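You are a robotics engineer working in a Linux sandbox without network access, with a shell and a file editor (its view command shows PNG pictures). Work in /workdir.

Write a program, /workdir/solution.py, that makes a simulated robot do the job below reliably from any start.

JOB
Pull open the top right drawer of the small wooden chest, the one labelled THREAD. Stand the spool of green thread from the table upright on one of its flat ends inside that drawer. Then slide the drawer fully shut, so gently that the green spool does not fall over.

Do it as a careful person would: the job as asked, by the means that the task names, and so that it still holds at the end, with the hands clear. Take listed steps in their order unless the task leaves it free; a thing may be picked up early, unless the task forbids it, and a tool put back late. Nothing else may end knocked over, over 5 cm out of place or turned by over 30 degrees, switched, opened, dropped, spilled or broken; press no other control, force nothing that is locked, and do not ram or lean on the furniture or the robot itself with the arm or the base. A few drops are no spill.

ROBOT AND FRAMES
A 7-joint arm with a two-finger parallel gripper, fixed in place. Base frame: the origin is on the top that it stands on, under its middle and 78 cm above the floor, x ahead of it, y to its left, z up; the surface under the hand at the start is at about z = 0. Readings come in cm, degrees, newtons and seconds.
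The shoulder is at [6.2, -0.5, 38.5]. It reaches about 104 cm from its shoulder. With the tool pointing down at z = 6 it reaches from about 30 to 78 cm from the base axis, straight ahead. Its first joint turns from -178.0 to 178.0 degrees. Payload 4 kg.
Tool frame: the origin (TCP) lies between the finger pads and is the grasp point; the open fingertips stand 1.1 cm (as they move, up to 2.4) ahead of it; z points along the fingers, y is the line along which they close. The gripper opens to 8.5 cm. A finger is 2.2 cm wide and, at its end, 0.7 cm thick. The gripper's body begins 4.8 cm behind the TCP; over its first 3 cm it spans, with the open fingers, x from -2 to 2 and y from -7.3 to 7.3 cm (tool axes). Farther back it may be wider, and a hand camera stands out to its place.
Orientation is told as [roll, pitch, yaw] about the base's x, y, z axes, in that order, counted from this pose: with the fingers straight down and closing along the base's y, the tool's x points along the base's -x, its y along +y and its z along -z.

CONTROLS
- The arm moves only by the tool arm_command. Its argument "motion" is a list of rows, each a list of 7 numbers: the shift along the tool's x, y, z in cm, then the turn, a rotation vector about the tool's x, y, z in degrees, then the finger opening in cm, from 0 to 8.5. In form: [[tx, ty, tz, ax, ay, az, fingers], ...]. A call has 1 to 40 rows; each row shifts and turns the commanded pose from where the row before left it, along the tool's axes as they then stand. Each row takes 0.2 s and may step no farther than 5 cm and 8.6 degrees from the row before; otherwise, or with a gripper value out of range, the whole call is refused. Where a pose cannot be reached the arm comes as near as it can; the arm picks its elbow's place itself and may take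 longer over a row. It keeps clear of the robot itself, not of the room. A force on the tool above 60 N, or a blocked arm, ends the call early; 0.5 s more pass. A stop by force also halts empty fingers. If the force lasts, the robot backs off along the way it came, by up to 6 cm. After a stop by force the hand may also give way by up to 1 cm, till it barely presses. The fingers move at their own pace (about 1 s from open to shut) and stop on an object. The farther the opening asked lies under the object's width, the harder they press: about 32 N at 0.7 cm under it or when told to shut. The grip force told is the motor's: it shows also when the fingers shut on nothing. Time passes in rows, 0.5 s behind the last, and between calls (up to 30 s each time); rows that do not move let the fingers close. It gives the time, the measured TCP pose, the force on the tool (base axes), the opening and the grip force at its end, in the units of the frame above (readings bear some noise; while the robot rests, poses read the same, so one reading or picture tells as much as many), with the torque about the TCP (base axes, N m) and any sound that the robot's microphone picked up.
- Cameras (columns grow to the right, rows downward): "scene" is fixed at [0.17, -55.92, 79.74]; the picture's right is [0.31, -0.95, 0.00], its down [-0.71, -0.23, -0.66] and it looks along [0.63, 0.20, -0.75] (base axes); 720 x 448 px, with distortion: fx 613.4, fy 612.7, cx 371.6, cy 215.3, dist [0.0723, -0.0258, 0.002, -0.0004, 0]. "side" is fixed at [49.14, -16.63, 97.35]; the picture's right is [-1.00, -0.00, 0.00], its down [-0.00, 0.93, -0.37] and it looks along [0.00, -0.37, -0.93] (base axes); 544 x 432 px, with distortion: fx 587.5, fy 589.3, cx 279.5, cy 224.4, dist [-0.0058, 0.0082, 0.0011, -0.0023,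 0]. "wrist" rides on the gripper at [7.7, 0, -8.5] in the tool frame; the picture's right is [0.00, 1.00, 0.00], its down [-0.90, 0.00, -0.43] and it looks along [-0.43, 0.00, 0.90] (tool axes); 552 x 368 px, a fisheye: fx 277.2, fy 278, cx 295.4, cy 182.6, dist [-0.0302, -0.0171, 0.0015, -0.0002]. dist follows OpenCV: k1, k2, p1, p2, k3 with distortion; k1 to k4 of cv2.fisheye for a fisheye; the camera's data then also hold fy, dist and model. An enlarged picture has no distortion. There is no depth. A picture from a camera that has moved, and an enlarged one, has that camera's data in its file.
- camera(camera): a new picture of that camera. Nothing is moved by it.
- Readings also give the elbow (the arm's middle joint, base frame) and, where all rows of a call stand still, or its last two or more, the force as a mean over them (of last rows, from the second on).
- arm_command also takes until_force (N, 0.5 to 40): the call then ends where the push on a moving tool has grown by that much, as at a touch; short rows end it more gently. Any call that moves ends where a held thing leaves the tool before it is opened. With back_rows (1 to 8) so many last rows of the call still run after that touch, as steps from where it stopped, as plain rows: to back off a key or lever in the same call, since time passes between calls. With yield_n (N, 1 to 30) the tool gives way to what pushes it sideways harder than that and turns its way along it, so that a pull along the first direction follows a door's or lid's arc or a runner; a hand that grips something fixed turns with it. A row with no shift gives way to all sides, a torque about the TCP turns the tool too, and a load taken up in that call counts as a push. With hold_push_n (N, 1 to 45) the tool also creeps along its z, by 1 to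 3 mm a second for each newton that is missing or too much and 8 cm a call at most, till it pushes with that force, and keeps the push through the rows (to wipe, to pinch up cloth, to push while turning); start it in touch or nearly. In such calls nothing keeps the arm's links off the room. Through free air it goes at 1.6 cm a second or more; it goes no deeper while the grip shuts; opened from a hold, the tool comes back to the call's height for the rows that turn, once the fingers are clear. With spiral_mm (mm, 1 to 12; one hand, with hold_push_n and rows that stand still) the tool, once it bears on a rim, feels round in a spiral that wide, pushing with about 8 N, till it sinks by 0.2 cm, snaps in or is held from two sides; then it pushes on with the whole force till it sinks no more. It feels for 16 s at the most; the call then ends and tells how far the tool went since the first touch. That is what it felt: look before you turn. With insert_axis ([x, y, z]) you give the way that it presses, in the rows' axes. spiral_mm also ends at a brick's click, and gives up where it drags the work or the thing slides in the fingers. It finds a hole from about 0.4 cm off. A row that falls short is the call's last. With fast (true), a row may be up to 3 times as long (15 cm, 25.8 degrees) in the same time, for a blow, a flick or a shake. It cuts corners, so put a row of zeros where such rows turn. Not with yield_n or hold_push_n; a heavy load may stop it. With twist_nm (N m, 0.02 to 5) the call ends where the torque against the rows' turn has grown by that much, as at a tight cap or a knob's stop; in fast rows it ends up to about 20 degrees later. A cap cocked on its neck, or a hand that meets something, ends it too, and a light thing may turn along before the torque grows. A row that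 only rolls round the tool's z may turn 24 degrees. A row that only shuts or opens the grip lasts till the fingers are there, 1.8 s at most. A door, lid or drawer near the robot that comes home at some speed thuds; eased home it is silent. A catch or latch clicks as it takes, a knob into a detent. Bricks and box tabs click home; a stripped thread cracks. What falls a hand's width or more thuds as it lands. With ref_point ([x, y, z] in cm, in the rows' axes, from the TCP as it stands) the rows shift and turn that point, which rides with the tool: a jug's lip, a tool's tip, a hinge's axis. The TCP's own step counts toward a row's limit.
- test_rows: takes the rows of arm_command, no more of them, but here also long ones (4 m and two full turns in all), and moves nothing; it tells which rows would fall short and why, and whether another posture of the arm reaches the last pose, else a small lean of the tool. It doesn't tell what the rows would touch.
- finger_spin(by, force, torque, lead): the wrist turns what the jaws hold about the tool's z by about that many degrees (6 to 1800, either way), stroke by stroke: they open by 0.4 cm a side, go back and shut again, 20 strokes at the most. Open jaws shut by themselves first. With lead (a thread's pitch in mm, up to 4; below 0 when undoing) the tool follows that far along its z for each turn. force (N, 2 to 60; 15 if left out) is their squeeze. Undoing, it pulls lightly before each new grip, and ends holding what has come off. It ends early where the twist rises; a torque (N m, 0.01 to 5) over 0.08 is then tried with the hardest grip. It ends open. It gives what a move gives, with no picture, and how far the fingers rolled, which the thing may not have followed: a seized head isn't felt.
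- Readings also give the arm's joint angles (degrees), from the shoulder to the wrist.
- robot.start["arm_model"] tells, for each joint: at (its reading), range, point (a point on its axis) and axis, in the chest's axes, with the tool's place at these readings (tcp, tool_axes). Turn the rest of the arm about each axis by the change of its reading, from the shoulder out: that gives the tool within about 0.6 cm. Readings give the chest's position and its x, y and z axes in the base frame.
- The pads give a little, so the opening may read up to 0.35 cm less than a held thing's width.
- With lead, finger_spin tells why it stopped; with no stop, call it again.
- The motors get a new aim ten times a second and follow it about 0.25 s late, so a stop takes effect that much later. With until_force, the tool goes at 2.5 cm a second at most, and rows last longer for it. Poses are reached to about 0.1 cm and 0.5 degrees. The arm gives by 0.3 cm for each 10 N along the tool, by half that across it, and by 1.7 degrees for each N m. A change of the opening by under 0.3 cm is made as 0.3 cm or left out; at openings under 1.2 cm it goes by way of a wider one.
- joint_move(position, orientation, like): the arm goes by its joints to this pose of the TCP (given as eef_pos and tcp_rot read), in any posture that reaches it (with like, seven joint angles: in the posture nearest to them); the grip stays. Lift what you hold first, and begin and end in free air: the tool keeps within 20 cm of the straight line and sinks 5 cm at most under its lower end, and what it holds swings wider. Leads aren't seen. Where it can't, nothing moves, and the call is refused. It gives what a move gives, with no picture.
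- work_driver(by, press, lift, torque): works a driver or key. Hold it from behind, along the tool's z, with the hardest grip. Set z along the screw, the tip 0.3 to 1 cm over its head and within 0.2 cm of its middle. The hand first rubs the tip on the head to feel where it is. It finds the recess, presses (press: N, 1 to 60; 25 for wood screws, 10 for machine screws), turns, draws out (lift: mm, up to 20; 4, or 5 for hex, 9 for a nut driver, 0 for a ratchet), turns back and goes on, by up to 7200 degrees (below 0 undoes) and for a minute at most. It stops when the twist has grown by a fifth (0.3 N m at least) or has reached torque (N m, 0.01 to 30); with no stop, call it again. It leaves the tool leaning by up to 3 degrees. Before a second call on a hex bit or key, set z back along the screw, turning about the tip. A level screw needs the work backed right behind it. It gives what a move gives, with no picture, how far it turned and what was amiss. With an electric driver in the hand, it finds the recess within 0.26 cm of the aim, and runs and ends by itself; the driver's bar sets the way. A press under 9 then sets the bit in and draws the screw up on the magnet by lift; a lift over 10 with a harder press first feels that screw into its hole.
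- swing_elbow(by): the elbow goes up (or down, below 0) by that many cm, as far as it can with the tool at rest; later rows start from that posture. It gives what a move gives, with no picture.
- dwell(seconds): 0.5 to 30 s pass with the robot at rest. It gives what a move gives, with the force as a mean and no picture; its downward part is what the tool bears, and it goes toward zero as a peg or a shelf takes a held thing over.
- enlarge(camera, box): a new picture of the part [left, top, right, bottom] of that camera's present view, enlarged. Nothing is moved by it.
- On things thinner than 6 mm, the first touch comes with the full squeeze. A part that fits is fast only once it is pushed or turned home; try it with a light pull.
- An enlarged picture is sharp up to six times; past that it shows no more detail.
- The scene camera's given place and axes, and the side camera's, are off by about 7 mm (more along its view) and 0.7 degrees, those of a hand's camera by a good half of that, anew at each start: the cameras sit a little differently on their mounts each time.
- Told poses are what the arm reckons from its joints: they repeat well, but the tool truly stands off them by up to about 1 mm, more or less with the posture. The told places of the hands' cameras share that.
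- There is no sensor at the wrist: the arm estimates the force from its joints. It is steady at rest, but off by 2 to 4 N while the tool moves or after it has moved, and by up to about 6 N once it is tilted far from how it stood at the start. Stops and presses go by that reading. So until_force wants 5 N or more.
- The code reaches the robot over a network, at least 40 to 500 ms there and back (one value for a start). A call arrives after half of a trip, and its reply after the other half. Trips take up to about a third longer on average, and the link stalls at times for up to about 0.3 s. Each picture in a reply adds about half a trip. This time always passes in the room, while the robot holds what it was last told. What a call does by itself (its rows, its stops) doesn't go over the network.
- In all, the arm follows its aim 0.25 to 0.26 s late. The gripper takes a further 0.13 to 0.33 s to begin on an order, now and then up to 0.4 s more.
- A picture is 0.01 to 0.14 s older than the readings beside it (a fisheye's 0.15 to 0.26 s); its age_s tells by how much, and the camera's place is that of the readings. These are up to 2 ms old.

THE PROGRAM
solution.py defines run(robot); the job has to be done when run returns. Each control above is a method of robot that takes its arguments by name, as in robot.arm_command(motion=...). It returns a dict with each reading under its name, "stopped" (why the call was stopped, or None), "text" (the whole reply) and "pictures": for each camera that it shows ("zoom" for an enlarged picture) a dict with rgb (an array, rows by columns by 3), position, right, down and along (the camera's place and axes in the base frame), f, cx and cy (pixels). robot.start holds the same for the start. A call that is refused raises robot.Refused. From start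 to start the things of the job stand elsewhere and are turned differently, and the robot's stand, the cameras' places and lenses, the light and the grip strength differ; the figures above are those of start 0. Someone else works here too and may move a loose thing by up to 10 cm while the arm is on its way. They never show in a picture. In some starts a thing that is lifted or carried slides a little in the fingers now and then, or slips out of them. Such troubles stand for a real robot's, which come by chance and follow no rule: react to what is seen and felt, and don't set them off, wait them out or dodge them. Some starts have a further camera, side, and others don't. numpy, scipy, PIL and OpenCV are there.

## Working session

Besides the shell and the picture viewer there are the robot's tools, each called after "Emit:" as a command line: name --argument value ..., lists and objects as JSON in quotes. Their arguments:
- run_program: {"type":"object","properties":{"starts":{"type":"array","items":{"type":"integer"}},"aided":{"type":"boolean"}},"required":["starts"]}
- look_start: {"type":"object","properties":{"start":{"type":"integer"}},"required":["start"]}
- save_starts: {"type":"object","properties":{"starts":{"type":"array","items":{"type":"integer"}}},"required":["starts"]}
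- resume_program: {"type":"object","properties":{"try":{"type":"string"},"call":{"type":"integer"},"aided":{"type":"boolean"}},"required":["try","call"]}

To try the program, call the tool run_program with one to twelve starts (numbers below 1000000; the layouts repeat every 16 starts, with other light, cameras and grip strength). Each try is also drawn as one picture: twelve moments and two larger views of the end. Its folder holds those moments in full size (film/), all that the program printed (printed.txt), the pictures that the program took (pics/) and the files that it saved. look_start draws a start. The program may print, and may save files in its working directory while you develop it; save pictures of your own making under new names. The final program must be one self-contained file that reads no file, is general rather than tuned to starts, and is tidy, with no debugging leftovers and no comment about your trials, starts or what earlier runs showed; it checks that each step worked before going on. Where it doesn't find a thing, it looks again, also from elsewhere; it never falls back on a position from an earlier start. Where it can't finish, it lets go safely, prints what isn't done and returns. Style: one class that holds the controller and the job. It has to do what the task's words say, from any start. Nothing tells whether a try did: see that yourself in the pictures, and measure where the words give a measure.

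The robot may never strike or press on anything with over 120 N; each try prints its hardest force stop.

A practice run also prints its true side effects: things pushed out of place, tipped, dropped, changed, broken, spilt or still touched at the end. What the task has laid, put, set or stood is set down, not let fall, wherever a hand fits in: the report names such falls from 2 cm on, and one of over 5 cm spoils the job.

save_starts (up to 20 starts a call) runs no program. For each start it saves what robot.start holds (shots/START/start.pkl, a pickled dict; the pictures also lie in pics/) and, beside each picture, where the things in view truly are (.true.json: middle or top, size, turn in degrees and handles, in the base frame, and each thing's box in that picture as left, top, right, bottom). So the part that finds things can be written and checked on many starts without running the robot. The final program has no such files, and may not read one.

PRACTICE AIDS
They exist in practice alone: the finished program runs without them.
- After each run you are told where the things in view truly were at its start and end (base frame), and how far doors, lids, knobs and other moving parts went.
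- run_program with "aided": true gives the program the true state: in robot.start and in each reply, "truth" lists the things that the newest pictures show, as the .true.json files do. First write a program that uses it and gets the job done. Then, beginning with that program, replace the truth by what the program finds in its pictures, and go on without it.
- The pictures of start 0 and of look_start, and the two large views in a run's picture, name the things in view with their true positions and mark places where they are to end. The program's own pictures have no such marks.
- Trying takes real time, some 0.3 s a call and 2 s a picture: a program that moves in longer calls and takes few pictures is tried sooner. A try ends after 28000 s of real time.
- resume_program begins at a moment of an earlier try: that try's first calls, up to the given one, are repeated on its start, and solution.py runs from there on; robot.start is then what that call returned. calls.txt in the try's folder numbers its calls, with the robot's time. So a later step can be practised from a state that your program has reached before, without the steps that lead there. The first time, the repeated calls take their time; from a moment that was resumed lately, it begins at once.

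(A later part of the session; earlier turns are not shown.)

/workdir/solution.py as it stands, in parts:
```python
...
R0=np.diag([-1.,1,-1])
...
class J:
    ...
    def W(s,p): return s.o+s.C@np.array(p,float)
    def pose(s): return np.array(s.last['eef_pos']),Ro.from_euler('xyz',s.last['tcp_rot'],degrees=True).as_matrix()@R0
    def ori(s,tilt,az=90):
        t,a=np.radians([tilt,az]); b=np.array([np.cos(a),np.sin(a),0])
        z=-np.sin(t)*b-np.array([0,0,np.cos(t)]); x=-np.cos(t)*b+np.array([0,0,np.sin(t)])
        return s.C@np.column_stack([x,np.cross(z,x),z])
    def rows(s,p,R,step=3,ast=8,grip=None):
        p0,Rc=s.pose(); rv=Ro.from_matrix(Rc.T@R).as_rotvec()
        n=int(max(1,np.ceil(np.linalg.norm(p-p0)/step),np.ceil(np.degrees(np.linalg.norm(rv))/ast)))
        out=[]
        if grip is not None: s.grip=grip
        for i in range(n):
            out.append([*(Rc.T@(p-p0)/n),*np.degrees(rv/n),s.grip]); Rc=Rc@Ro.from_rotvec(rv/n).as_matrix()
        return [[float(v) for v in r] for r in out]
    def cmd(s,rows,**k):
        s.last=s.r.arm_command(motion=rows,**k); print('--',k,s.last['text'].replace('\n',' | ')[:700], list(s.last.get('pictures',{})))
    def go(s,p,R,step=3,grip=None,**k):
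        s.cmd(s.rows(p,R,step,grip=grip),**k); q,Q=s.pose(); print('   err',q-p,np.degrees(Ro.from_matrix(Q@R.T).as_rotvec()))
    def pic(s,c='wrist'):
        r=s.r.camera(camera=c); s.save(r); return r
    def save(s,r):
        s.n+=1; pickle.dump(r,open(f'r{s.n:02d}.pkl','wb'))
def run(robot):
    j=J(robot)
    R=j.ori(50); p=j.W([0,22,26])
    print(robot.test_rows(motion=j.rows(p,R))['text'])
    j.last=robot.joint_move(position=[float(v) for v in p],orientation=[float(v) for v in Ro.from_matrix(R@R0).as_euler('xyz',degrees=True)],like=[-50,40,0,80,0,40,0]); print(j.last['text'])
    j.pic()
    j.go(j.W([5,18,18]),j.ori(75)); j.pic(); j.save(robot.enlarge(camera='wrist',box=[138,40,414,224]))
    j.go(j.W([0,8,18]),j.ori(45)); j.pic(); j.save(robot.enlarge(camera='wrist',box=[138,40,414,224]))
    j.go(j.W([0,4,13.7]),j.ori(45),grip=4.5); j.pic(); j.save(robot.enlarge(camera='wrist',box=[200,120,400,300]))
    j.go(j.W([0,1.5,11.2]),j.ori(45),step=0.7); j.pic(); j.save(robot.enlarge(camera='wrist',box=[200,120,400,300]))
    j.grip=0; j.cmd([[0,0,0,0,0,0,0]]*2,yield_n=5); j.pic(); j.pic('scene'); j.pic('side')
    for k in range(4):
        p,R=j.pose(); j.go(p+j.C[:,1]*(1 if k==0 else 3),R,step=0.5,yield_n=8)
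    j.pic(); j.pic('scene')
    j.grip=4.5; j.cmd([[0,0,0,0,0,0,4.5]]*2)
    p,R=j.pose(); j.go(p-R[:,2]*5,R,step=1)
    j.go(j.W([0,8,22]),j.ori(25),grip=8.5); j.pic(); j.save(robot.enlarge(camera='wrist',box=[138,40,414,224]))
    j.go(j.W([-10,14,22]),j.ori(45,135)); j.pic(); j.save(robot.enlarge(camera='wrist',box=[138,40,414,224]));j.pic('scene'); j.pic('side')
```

View /workdir/view/m.jpg

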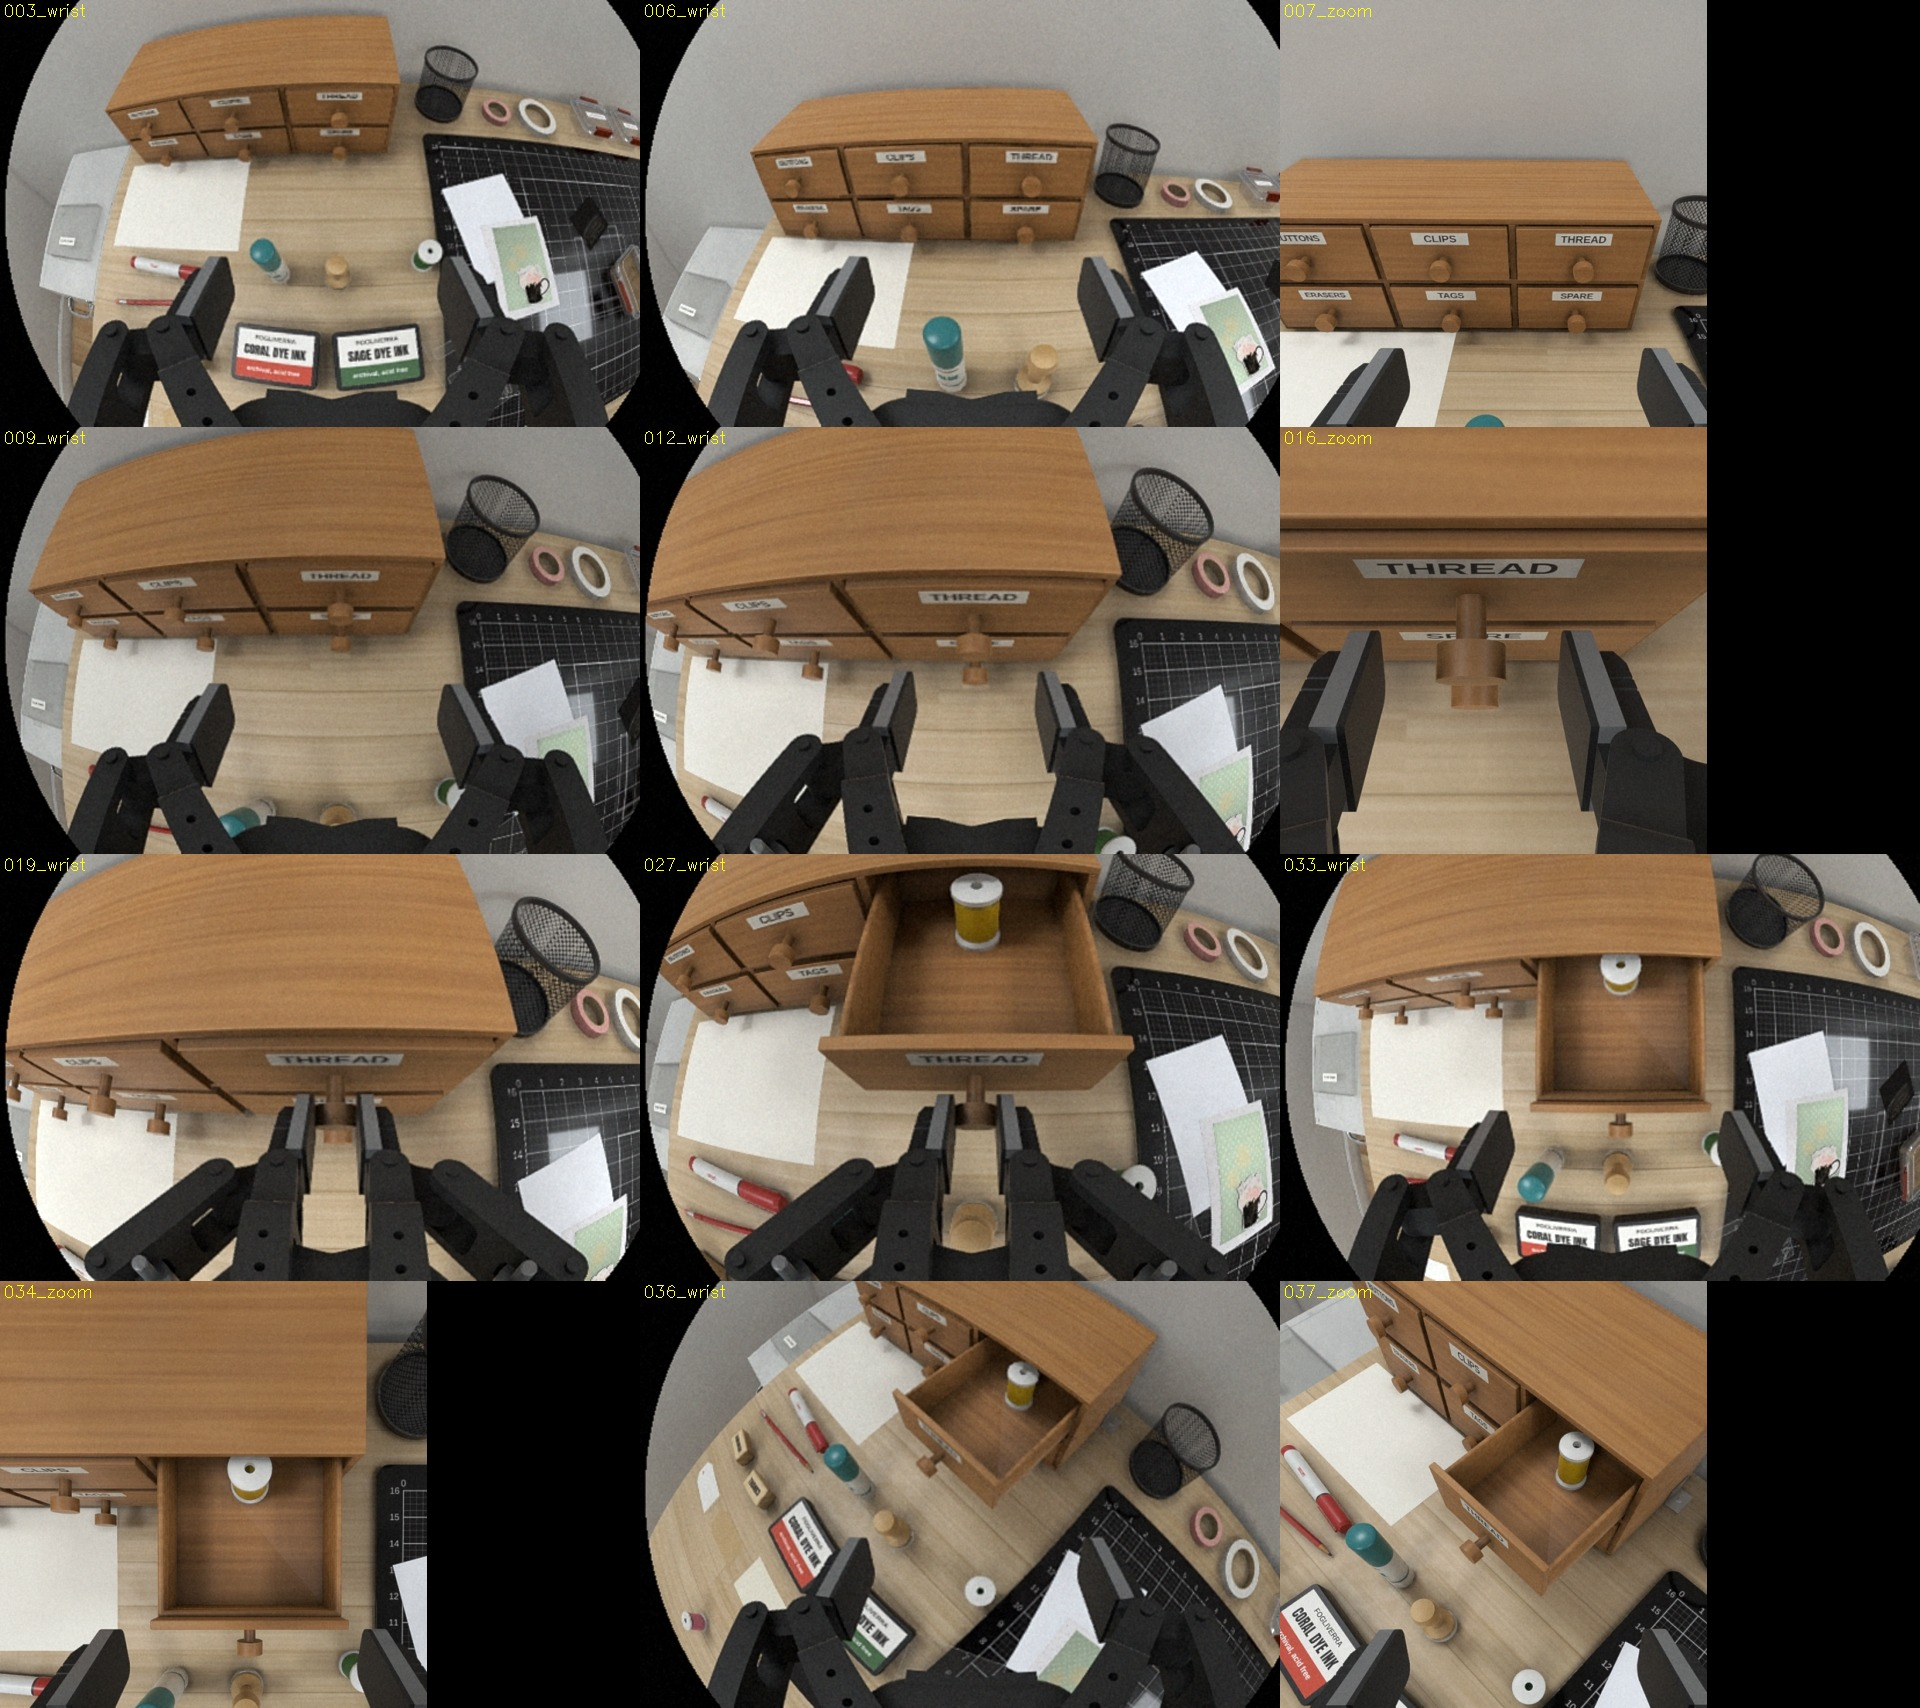

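```bash
cd /workdir; cat > geo.py <<'E'
import numpy as np, cv2, json, pickle
np.set_printoptions(precision=2,suppress=True,linewidth=200)
def load(f):
    d=json.load(open(f[:-4]+'.json')); d['rgb']=cv2.imread(f)[...,::-1].copy(); return d
def proj(c,P):
    A=np.array([c['right'],c['down'],c['along']],float)
    q=(np.asarray(P,float)-c['position'])@A.T
    x,y=q[...,0]/q[...,2],q[...,1]/q[...,2]; k=c.get('dist')
    if k is not None:
        if c['model']=='fisheye':
            r=np.hypot(q[...,0],q[...,1])+1e-9; t=np.arctan2(r,q[...,2]); td=t*(1+k[0]*t**2+k[1]*t**4+k[2]*t**6+k[3]*t**8)
            x,y=q[...,0]/r*td,q[...,1]/r*td
        else:
            r=x*x+y*y; g=1+k[0]*r+k[1]*r*r+k[4]*r**3
            x,y=x*g+2*k[2]*x*y+k[3]*(r+2*x*x),y*g+k[2]*(r+2*y*y)+2*k[3]*x*y
    return np.stack([c['f']*x+c['cx'],c.get('fy',c['f'])*y+c['cy']],-1)
def ray(c,uv):
    uv=np.asarray(uv,float).reshape(-1,1,2); K=np.array([[c['f'],0,c['cx']],[0,c.get('fy',c['f']),c['cy']],[0,0,1]])
    k=c.get('dist')
    if k is None: n=cv2.undistortPoints(uv,K,None)
    elif c['model']=='fisheye': n=cv2.fisheye.undistortPoints(uv,K,np.array(k,float))
    else: n=cv2.undistortPoints(uv,K,np.array(k,float))
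    n=np.c_[n.reshape(-1,2),np.ones(len(n))]; d=n@np.array([c['right'],c['down'],c['along']],float)
    return d/np.linalg.norm(d,axis=1,keepdims=True)
def frame(h,a):
    a=np.array(a,float); a/=np.linalg.norm(a); return np.array([h[0],h[1],0.]),np.column_stack([[a[1],-a[0],0],a,[0,0,1]])
def ortho(c,o,u,v,ur,vr,s=30,grid=True):
    U,V=np.meshgrid(np.arange(ur[0],ur[1],np.sign(ur[1]-ur[0])/s),np.arange(vr[0],vr[1],np.sign(vr[1]-vr[0])/s))
    m=proj(c,o+U[...,None]*u+V[...,None]*v).astype(np.float32)
    im=cv2.remap(c['rgb'][...,::-1].copy(),m[...,0],m[...,1],cv2.INTER_CUBIC)
    if grid:
        for a in range(int(min(ur)),int(max(ur))+1):
            x=int(abs(a-ur[0])*s); cv2.line(im,(x,0),(x,8),(255,255,0)); 
            if a%2==0: cv2.putText(im,str(a),(x-6,20),0,0.4,(255,255,0))
            for b in range(int(min(vr)),int(max(vr))+1): cv2.circle(im,(x,int(abs(b-vr[0])*s)),1,(255,255,0),-1)
        for b in range(int(min(vr)),int(max(vr))+1): cv2.putText(im,str(b),(2,int(abs(b-vr[0])*s)+4),0,0.4,(255,255,0))
    return im
E
python3 - <<'E'
from geo import *
o,C=frame([52.7,-57.2],[0,1,0])
d='runs/003_start1/pics/'
ims=[ortho(load(d+f),o+C[:,1]*-2.2,C[:,0],C[:,2],(34,-10),(16,-1),36) for f in ('007_zoom.png','006_wrist.png')]
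cv2.imwrite('view/m.jpg',np.vstack(ims),[1,92])
# labels
for f in ('003_wrist','006_wrist','007_zoom','009_wrist','010_zoom','012_wrist','013_zoom','016_zoom','015_wrist'):
    c=load(d+f+'.png'); 
    for y in (-2.2,):
        im=ortho(c,o+C[:,1]*y,C[:,0],C[:,2],(-4,4),(13.5,10.5),50,False).astype(float)
        m=(im[...,0]/im[...,2]>0.72).astype(np.uint8); m=cv2.morphologyEx(m,cv2.MORPH_OPEN,np.ones((3,3)))
        ys,xs=np.nonzero(m); print(f,C.T@(c['position']-o),np.percentile(xs,[0.3,99.7])/50-4,13.5-np.percentile(ys,[0.5,99.5])/50)
E
```

```text
003_wrist [ 0.04 23.58 37.34] [-2.1   2.88] [12.3  11.08]
006_wrist [ 4.9  24.18 27.56] [-2.14  2.82] [12.64 11.4 ]
007_zoom [ 4.91 24.2  27.61] [-2.14  2.84] [12.58 11.38]
009_wrist [-0.02  8.62 29.56] [-2.32  2.66] [12.08 10.86]
010_zoom [-0.08  8.63 29.5 ] [-2.34  2.72] [11.82 10.62]
012_wrist [-0.03  4.63 24.94] [-2.2   2.84] [12.14 10.9 ]
013_zoom [-0.04  4.64 24.92] [-2.38  2.74] [11.82 10.6 ]
016_zoom [-0.09  2.16 22.66] [-2.36  2.86] [11.72 10.52]
015_wrist [-0.11  2.14 22.64] [-2.36  2.86] [11.66 10.52]<stdin>:11: RuntimeWarning: invalid value encountered in divide
```

View /workdir/view/m.jpg

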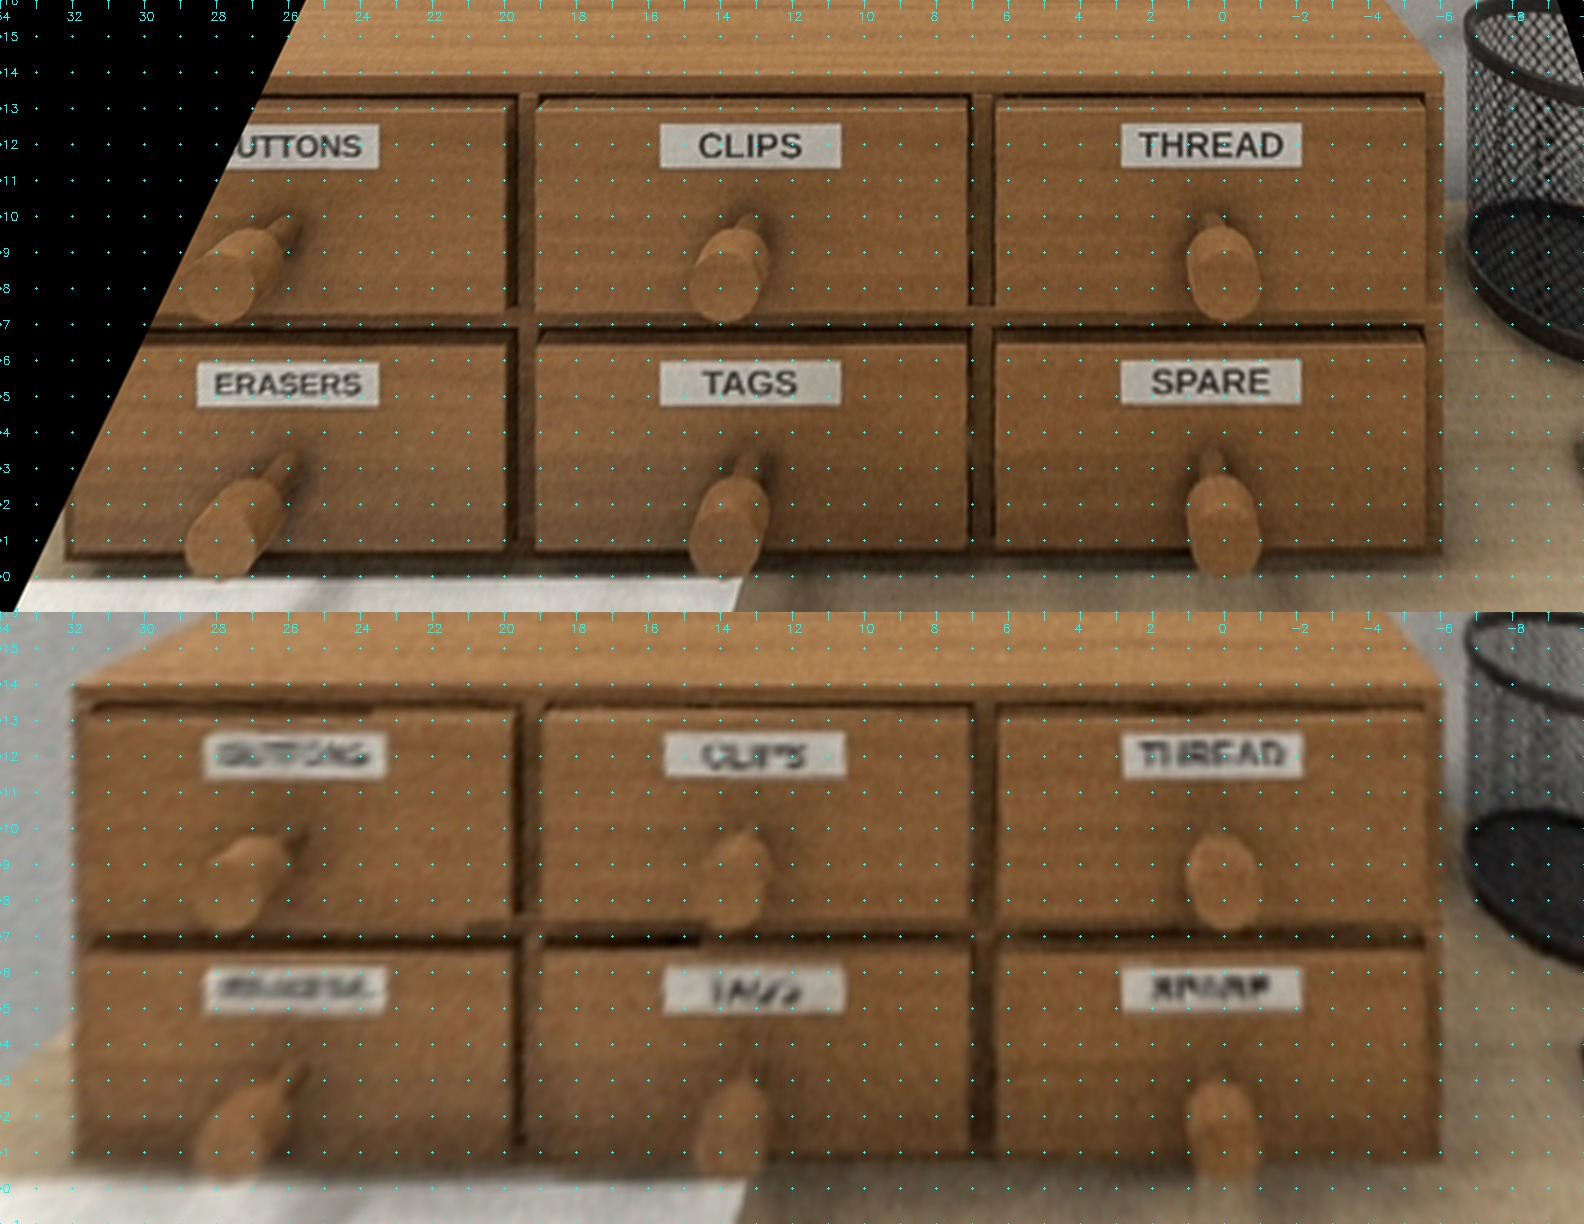

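```bash
cd /workdir; python3 - <<'E'
src=open('solution.py').read()
head=src[:src.index('def run(robot)')]
head=head.replace("print('--',k,s.last['text'].replace('\\n',' | ')[:700], list(s.last.get('pictures',{})))","print('--',k,s.last['text'].split('elbow')[0].replace('\\n',' | ')[:400], s.last['stopped'])")
head=head.replace("s.cmd(s.rows(p,R,step,grip=grip),**k); q,Q=s.pose(); print('   err',q-p,np.degrees(Ro.from_matrix(Q@R.T).as_rotvec()))","s.cmd(s.rows(p,R,step,grip=grip)+[[0,0,0,0,0,0,s.grip]]*2,**k)")
head+='''    def camgo(s,c,tilt,az):
        R=s.ori(tilt,az); s.go(s.W(c)-R@[7.7,0,-8.5],R); return s.pic()
'''
open('devhead.py','w').write(head)
open('solution.py','w').write(head+'''
def run(robot):
    j=J(robot)
    sp=[np.array(t['centre']) for t in robot.start['truth'] if t['name']=='thread spool']; sp=min(sp,key=lambda p:np.linalg.norm(p-j.h)); sl=j.C.T@(sp-j.o)
    R=j.ori(47,125); p=j.W([-17,27,36])-R@[7.7,0,-8.5]
    j.last=robot.joint_move(position=[float(v) for v in p],orientation=[float(v) for v in Ro.from_matrix(R@R0).as_euler('xyz',degrees=True)],like=[float(np.degrees(np.arctan2(p[1],p[0]))),40,0,80,0,40,0])
    j.camgo([-17,27,36],47,125)
    j.camgo([-6,30,35],47,100)
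    j.camgo([0,27,38],42,90)
    j.camgo([3,31,33],50,90)
    j.camgo([13,27,35],47,70)
    j.camgo([0,15,32],40,90)
    j.go(j.W([0,5,14.7]),j.ori(45),grip=4.5); j.pic()
    j.go(j.W([0,1.3,11.0]),j.ori(45),step=0.7)
    j.grip=0; j.cmd([[0,0,0,0,0,0,0]]*2,yield_n=5)
    p,R=j.pose(); j.go(p+j.C[:,1]*10,R,step=0.6,yield_n=8); j.pic()
    j.grip=4.5; j.cmd([[0,0,0,0,0,0,4.5]]*2)
    p,R=j.pose(); j.go(p-R[:,2]*5+[0,0,3],R,step=1)
    j.camgo([-6,22,33],42,110)
    R=j.ori(20,160); g=sp+[0,0,1.4]
    j.go(g-R[:,2]*16,R,grip=5.5); j.pic()
    j.go(g-R[:,2]*6,R); j.pic()
    j.go(g,R,step=1); j.pic()
    j.grip=0; j.cmd([[0,0,0,0,0,0,0]]*2); j.pic()
    j.go(g+[0,0,1.5],R,step=0.5); j.pic()
    j.go(g+[0,0,15],R,step=1.5); j.pic(); j.pic('scene'); j.pic('side')
    R=j.ori(20,110); g=j.W([0,3.3,7.7+3.6])
    j.go(g+[0,0,7.5],R,step=1.5); j.pic()
    j.go(g+[0,0,0.8],R,step=1); j.pic()
    j.go(g+[0,0,-0.6],R,step=0.15,until_force=6); j.pic()
    j.grip=4.5; j.cmd([[0,0,0,0,0,0,4.5]]*2); j.pic()
    p,R=j.pose(); j.go(p+[0,0,6],R,step=1); j.pic()
    j.camgo([0,18,30],45,90)
    j.go(j.W([0,15,14.7]),j.ori(45),grip=4.5); j.pic()
    j.go(j.W([0,11.2,11.0]),j.ori(45),step=0.7)
    j.grip=0; j.cmd([[0,0,0,0,0,0,0]]*2,yield_n=5)
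    p,R=j.pose(); j.go(p-j.C[:,1]*9,R,step=0.4,yield_n=8); j.pic()
    p,R=j.pose(); j.go(p-j.C[:,1]*1.6,R,step=0.15,until_force=10); j.pic()
    j.grip=4.5; j.cmd([[0,0,0,0,0,0,4.5]]*2)
    p,R=j.pose(); j.go(p-R[:,2]*5+[0,0,3],R,step=1)
    j.camgo([0,18,30],45,90)
    sc=robot.start['pictures']['scene']
    for k,(az,g) in enumerate(((0,8.5),(90,8.5),(90,3.0))):
        a=sc['along']; pt=sc['position']+a*(28-sc['position'][2])/a[2]
        R=j.ori(0,np.degrees(np.arctan2(*(j.C.T@-a)[1::-1]))+az); j.go(pt-[0,0,6],R,grip=g); j.cmd([[0,0,0,0,0,0,g]]*3)
        j.save(robot.enlarge(camera='scene',box=[170,10,570,410]))
''')
E
```

```text
(no output)
```

Emit:
run_program --starts '[1,8,11]' --aided true

```text
start 1: the program crashed; ended at 0 s after 1 calls; force stops 0; side effects: none; picture: runs/004_start1/film.png
truly, at the start (base frame, cm): thread drawer middle [52.7, -64.6, 9.1], slid to 0.0 (shut 0.0, open 10.5); thread spool middle [42.6, -43.5, 2.2], turned 124.0 degrees; puffball stamp middle [33.2, -33.3, 0.8], turned 180.0 degrees; small word stamp middle [32.5, -31.5, 0.8], turned 180.0 degrees; clear stamp sheet middle [36.7, -30.8, 0.6], turned -156.0 degrees; second dandelion stamp middle [33.8, -28.0, 0.8], turned 180.0 degrees; wish stamp middle [40.1, -32.6, 0.8], turned 180.0 degrees; big dandelion stamp middle [31.9, -27.9, 0.8], turned 180.0 degrees; flower mug sticker middle [26.8, -39.2, 0.8], turned 180.0 degrees; love stamp middle [37.7, -26.8, 0.8], turned 180.0 degrees; floral paper panel middle [28.3, -41.9, 0.7], its own corners [[32.4, -34.7, 0.6], [22.5, -35.9, 0.6], [24.1, -49.2, 0.7], [34.0, -48.0, 0.7]], 100% lying open; green dandelion panel middle [28.1, -42.1, 0.7], its own corners [[31.5, -36.1, 0.7], [23.8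, -36.7, 0.7], [24.7, -48.1, 0.7], [32.4, -47.5, 0.7]], 100% lying open; thank you stamp middle [36.9, -25.0, 0.8], turned 180.0 degrees; sage ink lid middle [48.5, -32.0, 1.3], turned -175.0 degrees; white card layer middle [31.9, -47.9, 0.6], its own corners [[35.2, -39.7, 0.7], [24.8, -42.6, 0.6], [28.5, -56.1, 0.6], [38.9, -53.2, 0.6]], 100% lying open; sage ink pad middle [48.5, -32.0, 0.8], turned -175.0 degrees
truly, at the end (base frame, cm): thread drawer middle [52.7, -64.6, 9.1], slid to 0.0 (shut 0.0, open 10.5); thread spool middle [42.6, -43.5, 2.2], turned 124.0 degrees; puffball stamp middle [33.2, -33.3, 0.8], turned 180.0 degrees; small word stamp middle [32.5, -31.5, 0.8], turned 180.0 degrees; clear stamp sheet middle [36.7, -30.8, 0.6], turned -156.0 degrees; second dandelion stamp middle [33.8, -28.0, 0.8], turned 180.0 degrees; wish stamp middle [40.1, -32.6, 0.8], turned 180.0 degrees; big dandelion stamp middle [31.9, -27.9, 0.8], turned 180.0 degrees; flower mug sticker middle [26.8, -39.2, 0.8], turned 180.0 degrees; love stamp middle [37.7, -26.8, 0.8], turned 180.0 degrees; floral paper panel middle [28.3, -41.9, 0.7], its own corners [[32.4, -34.7, 0.6], [22.5, -35.9, 0.6], [24.1, -49.2, 0.7], [34.0, -48.0, 0.7]], 100% lying open; green dandelion panel middle [28.1, -42.1, 0.7], its own corners [[31.5, -36.1, 0.7], [23.8, -36.7, 0.7], [24.7, -48.1, 0.7], [32.4, -47.5, 0.7]], 100% lying open; thank you stamp middle [36.9, -25.0, 0.8], turned 180.0 degrees; sage ink lid middle [48.5, -32.0, 1.3], turned -175.0 degrees; white card layer middle [31.9, -47.9, 0.6], its own corners [[35.2, -39.7, 0.7], [24.8, -42.6, 0.6], [28.5, -56.1, 0.6], [38.9, -53.2, 0.6]], 100% lying open; sage ink pad middle [48.5, -32.0, 0.8], turned -175.0 degrees
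truly, parts that move: thread drawer slides from 0 (shut) to 105 (open) mm: 0 at the start, 0 to 0 on the way, 0 at the end
Traceback (most recent call last):
  File "solution.py", line 40, in run
    j.last=robot.joint_move(position=[float(v) for v in p],orientation=[float(v) for v in Ro.from_matrix(R@R0).as_euler('xyz',degrees=True)],like=[float(np.degrees(np.arctan2(p[1],p[0]))),40,0,80,0,40,0])
           ~~~~~~~~~~~~~~~~^^^^^^^^^^^^^^^^^^^^^^^^^^^^^^^^^^^^^^^^^^^^^^^^^^^^^^^^^^^^^^^^^^^^^^^^^^^^^^^^^^^^^^^^^^^^^^^^^^^^^^^^^^^^^^^^^^^^^^^^^^^^^^^^^^^^^^^^^^^^^^^^^^^^^^^^^^^^^^^^^^^^^^^^^^^^^^^^^
Refused: it found no way there; nothing moved

start 8: the program crashed; ended at 0 s after 1 calls; force stops 0; side effects: none; picture: runs/004_start8/film.png
truly, at the start (base frame, cm): thread drawer middle [52.7, -64.6, 9.1], slid to 0.0 (shut 0.0, open 10.5); thread spool middle [43.9, -48.6, 2.2], turned -13.0 degrees; right clip middle [0.8, -38.4, 3.6], turned to 96.0 degrees (shut 0.0, open 95.0); champagne powder tub middle [5.6, -36.4, 2.7], turned -157.0 degrees; buttons tub left clip middle [2.0, -65.0, 4.1], turned to -0.0 degrees (shut 0.0, open 95.0); left clip middle [10.3, -34.3, 4.2], turned to 62.0 degrees (shut 0.0, open 95.0); black birthday card middle [12.0, -48.1, 0.6], its own corners [[13.8, -43.1, 0.6], [6.8, -47.4, 0.6], [10.2, -53.0, 0.6], [17.2, -48.7, 0.6]], 100% lying open; buttons tub lid middle [2.0, -69.0, 3.9], turned -90.0 degrees; spare tub left clip middle [-12.0, -64.9, 4.1], turned to -0.0 degrees (shut 0.0, open 95.0); buttons clip tub middle [2.0, -69.0, 2.1], turned -90.0 degrees; champagne tub lid middle [-9.9, -33.6, 1.2], turned -165.0 degrees; buttons tub right clip middle [2.0, -73.0, 4.1], turned to -0.0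 degrees (shut 0.0, open 95.0); spare tub lid middle [-12.0, -69.0, 3.9], turned -90.0 degrees; spare clip tub middle [-12.0, -69.0, 2.1], turned -90.0 degrees; white tape roll middle [17.0, -68.5, 0.7], turned 180.0 degrees; spare tub right clip middle [-12.0, -73.0, 4.1], turned to -0.0 degrees (shut 0.0, open 95.0)
truly, at the end (base frame, cm): thread drawer middle [52.7, -64.6, 9.1], slid to 0.0 (shut 0.0, open 10.5); thread spool middle [43.9, -48.6, 2.2], turned -13.0 degrees; right clip middle [0.8, -38.4, 3.6], turned to 96.0 degrees (shut 0.0, open 95.0); champagne powder tub middle [5.6, -36.4, 2.7], turned -157.0 degrees; buttons tub left clip middle [2.0, -65.0, 4.1], turned to -0.0 degrees (shut 0.0, open 95.0); left clip middle [10.3, -34.3, 4.2], turned to 62.0 degrees (shut 0.0, open 95.0); black birthday card middle [12.0, -48.1, 0.6], its own corners [[13.8, -43.1, 0.6], [6.8, -47.4, 0.6], [10.2, -53.0, 0.6], [17.2, -48.7, 0.6]], 100% lying open; buttons tub lid middle [2.0, -69.0, 3.9], turned -90.0 degrees; spare tub left clip middle [-12.0, -64.9, 4.1], turned to -0.0 degrees (shut 0.0, open 95.0); buttons clip tub middle [2.0, -69.0, 2.1], turned -90.0 degrees; champagne tub lid middle [-9.9, -33.6, 1.2], turned -165.0 degrees; buttons tub right clip middle [2.0, -73.0, 4.1], turned to -0.0 degrees (shut 0.0, open 95.0); spare tub lid middle [-12.0, -69.0, 3.9], turned -90.0 degrees; spare clip tub middle [-12.0, -69.0, 2.1], turned -90.0 degrees; white tape roll middle [17.0, -68.5, 0.7], turned 180.0 degrees; spare tub right clip middle [-12.0, -73.0, 4.1], turned to -0.0 degrees (shut 0.0, open 95.0)
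truly, parts that move: thread drawer slides from 0 (shut) to 105 (open) mm: 0 at the start, 0 to 0 on the way, 0 at the end; right clip turns from 0 (shut) to 95 (open) degrees: 96 at the start, 96 to 96 on the way, 96 at the end; buttons tub left clip turns from 0 (shut) to 95 (open) degrees: -0 at the start, -0 to -0 on the way, -0 at the end; left clip turns from 0 (shut) to 95 (open) degrees: 62 at the start, 62 to 62 on the way, 62 at the end; spare tub left clip turns from 0 (shut) to 95 (open) degrees: -0 at the start, -0 to -0 on the way, -0 at the end; buttons tub right clip turns from 0 (shut) to 95 (open) degrees: -0 at the start, -0 to -0 on the way, -0 at the end; spare tub right clip turns from 0 (shut) to 95 (open) degrees: -0 at the start, -0 to -0 on the way, -0 at the end
Traceback (most recent call last):
  File "solution.py", line 40, in run
    j.last=robot.joint_move(position=[float(v) for v in p],orientation=[float(v) for v in Ro.from_matrix(R@R0).as_euler('xyz',degrees=True)],like=[float(np.degrees(np.arctan2(p[1],p[0]))),40,0,80,0,40,0])
           ~~~~~~~~~~~~~~~~^^^^^^^^^^^^^^^^^^^^^^^^^^^^^^^^^^^^^^^^^^^^^^^^^^^^^^^^^^^^^^^^^^^^^^^^^^^^^^^^^^^^^^^^^^^^^^^^^^^^^^^^^^^^^^^^^^^^^^^^^^^^^^^^^^^^^^^^^^^^^^^^^^^^^^^^^^^^^^^^^^^^^^^^^^^^^^^^^
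Refused: it found no way there; nothing moved

start 11: the program ran to its end; ended at 95 s after 70 calls; force stops 0; side effects: none; picture: runs/004_start11/film.png
truly, at the start (base frame, cm): thread drawer middle [-1.3, -82.9, 9.1], slid to 0.0 (shut 0.0, open 10.5); thread spool middle [4.6, -64.1, 2.2], turned -56.0 degrees; white card layer middle [-4.3, -56.4, 0.6], its own corners [[3.9, -53.0, 0.7], [-5.5, -47.7, 0.6], [-12.4, -59.8, 0.6], [-3.0, -65.2, 0.6]], 100% lying open; green dandelion panel middle [-2.8, -49.6, 0.7], its own corners [[3.8, -47.8, 0.7], [-2.0, -42.8, 0.7], [-9.4, -51.5, 0.7], [-3.6, -56.5, 0.7]], 100% lying open; floral paper panel middle [-2.6, -49.6, 0.7], its own corners [[5.5, -47.5, 0.6], [-2.4, -41.3, 0.6], [-10.6, -51.8, 0.7], [-2.8, -58.0, 0.7]], 100% lying open; flower mug sticker middle [-1.7, -46.7, 0.8], turned 135.0 degrees; black birthday card middle [-18.4, -42.5, 0.6], its own corners [[-13.6, -40.3, 0.6], [-21.6, -38.3, 0.6], [-23.2, -44.7, 0.6], [-15.2, -46.7, 0.6]], 100% lying open; left clip middle [-9.9, -31.6, 4.2], turned to 62.0 degrees (shut 0.0, open 95.0); clear stamp sheet middle [11.2, -47.7, 0.6], turned 159.0 degrees; big dandelion stamp middle [9.9, -42.3, 0.8], turned 135.0 degrees; wish stamp middle [12.4, -51.4, 0.8], turned 135.0 degrees; second dandelion stamp middle [11.2, -43.7, 0.8], turned 135.0 degrees; pen pot middle [-16.3, -75.0, 4.9], turned 135.0 degrees; pink tape roll middle [-23.0, -66.8, 0.7], turned 135.0 degrees; hello stamp middle [14.3, -48.0, 0.8], turned 135.0 degrees; champagne powder tub middle [-14.6, -29.7, 2.7], turned 158.0 degrees
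truly, at the end (base frame, cm): thread drawer middle [-1.3, -82.9, 9.1], slid to 0.0 (shut 0.0, open 10.5); thread spool middle [-0.7, -82.3, 9.9], turned -106.0 degrees; thread drawer top [-2.6, -84.2, 7.7], turned 135.0 degrees; wish stamp middle [12.4, -51.4, 0.8], turned 135.0 degrees; ink blending tool middle [15.2, -66.8, 3.4], turned 135.0 degrees; sage ink lid middle [18.7, -56.9, 1.3], turned 140.0 degrees; puffball stamp middle [7.0, -47.0, 0.8], turned 135.0 degrees; clear stamp sheet middle [11.2, -47.7, 0.6], turned 159.0 degrees; sage ink pad middle [18.7, -56.9, 0.8], turned 140.0 degrees; hello stamp middle [14.3, -48.0, 0.8], turned 135.0 degrees; small word stamp middle [7.8, -45.3, 0.8], turned 135.0 degrees; white card layer middle [-4.3, -56.4, 0.6], its own corners [[3.9, -53.0, 0.7], [-5.5, -47.7, 0.6], [-12.4, -59.8, 0.6], [-3.0, -65.2, 0.6]], 100% lying open; second dandelion stamp middle [11.2, -43.7, 0.8], turned 135.0 degrees; love stamp middle [14.8, -45.7, 0.8], turned 135.0 degrees; floral paper panel middle [-2.6, -49.6, 0.7], its own corners [[5.5, -47.5, 0.6], [-2.4, -41.3, 0.6], [-10.6, -51.8, 0.7], [-2.8, -58.0, 0.7]], 100% lying open; green dandelion panel middle [-2.8, -49.6, 0.7], its own corners [[3.8, -47.8, 0.7], [-2.0, -42.8, 0.7], [-9.4, -51.5, 0.7], [-3.6, -56.5, 0.7]], 100% lying open
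truly, parts that move: thread drawer slides from 0 (shut) to 105 (open) mm: 0 at the start, 0 to 98.4 on the way, 0 at the end; left clip turns from 0 (shut) to 95 (open) degrees: 62 at the start, 62 to 62 on the way, 62 at the end; clips drawer slides from 0 (shut) to 105 (open) mm: 0 at the start, 0 to 0 on the way, 0 at the end; spare drawer slides from 0 (shut) to 105 (open) mm: 0 at the start, 0 to 0 on the way, 0 at the end; tags drawer slides from 0 (shut) to 105 (open) mm: 0 at the start, 0 to 0 on the way, 0 at the end; buttons drawer slides from 0 (shut) to 105 (open) mm: 0 at the start, 0 to 0 on the way, 0 at the end
[0.2, 44.4, 45.0] | force: [1.7, 0.4, -0.4] | mean force: [1.93, 0.34, -0.54] | wrist_torque: [0.21, 0.34, -0.11] | gripper_width: 4.56 | finger_force: 0.1 | joint angles: [-58.1, 75.4, 46.3, 62.8, -6.6, 29.0, -64.6] |  None
-- {} time: 81.8 | eef_pos: [7.34, -74.35, 17.49] | tcp_rot: [0.2, 44.5, 45.0] | force: [2.5, 1.0, 0.0] | mean force: [2.56, 1.08, 0.15] | wrist_torque: [0.05, 0.26, -0.37] | gripper_width: 4.52 | finger_force: 0.1 | joint angles: [-53.2, 67.8, 47.8, 68.7, -5.5, 31.8, -63.3] |  None
-- {} time: 83.8 | eef_pos: [16.15, -65.29, 18.58] | tcp_rot: [0.2, 44.9, 45.3] | force: [0.5, 0.2, -0.7] | mean force: [0.69, 0.51, -0.7] | wrist_torque: [0.1, 0.03, -0.23] | gripper_width: 4.52 | finger_force: 0.0 | joint angles: [-36.0, 64.3, 52.9, 82.8, -5.5, 31.3, -70.8] |  None
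-- {} time: 86.3 | eef_pos: [8.24, -57.2, 21.96] | tcp_rot: [-0.1, 0.2, 12.5] | force: [0.8, -0.4, 1.1] | mean force: [0.68, -0.18, 1.21] | wrist_torque: [0.27, 0.19, -0.01] | gripper_width: 8.53 | finger_force: 0.1 | joint angles: [-70.5, 47.8, 33.6, 75.2, -26.8, 64.8, -60.8] |  None
-- {} time: 87.5 | eef_pos: [8.24, -57.2, 21.97] | tcp_rot: [-0.1, 0.2, 12.6] | force: [0.8, -0.5, 1.1] | mean force: [0.82, -0.47, 1.1] | wrist_torque: [0.27, 0.21, -0.01] | gripper_width: 8.53 | finger_force: 0.0 | joint angles: [-70.4, 47.8, 33.7, 75.1, -26.8, 64.8, -60.8] |  None
-- {} time: 91.0 | eef_pos: [8.1, -57.18, 21.93] | tcp_rot: [0.0, 0.3, 102.9] | force: [0.5, 0.0, 0.8] | mean force: [0.64, 0.1, 0.71] | wrist_torque: [0.18, 0.16, -0.06] | gripper_width: 8.53 | finger_force: 0.1 | joint angles: [-82.0, 45.0, 11.5, 74.8, -9.4, 60.9, 17.6] |  None
-- {} time: 92.2 | eef_pos: [8.1, -57.18, 21.92] | tcp_rot: [0.0, 0.2, 102.8] | force: [0.5, 0.1, 0.9] | mean force: [0.52, 0.08, 0.81] | wrist_torque: [0.17, 0.17, -0.06] | gripper_width: 8.53 | finger_force: 0.1 | joint angles: [-81.9, 45.0, 11.5, 74.8, -9.4, 60.9, 17.6] |  None
-- {} time: 94.0 | eef_pos: [8.12, -57.2, 21.97] | tcp_rot: [-0.1, -0.2, 102.8] | force: [-0.1, -0.4, 1.8] | mean force: [0.06, -0.4, 1.71] | wrist_torque: [0.18, 0.0, -0.29] | gripper_width: 3.0 | finger_force: 0.0 | joint angles: [-81.9, 45.3, 11.6, 74.1, -9.3, 61.7, 17.4] |  None
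-- {} time: 95.2 | eef_pos: [8.12, -57.2, 21.98] | tcp_rot: [-0.1, -0.2, 102.8] | force: [-0.1, -0.4, 1.7] | mean force: [-0.05, -0.47, 1.75] | wrist_torque: [0.18, -0.01, -0.29] | gripper_width: 3.0 | finger_force: 0.0 | joint angles: [-81.9, 45.3, 11.6, 74.1, -9.3, 61.7, 17.4] |  None
```

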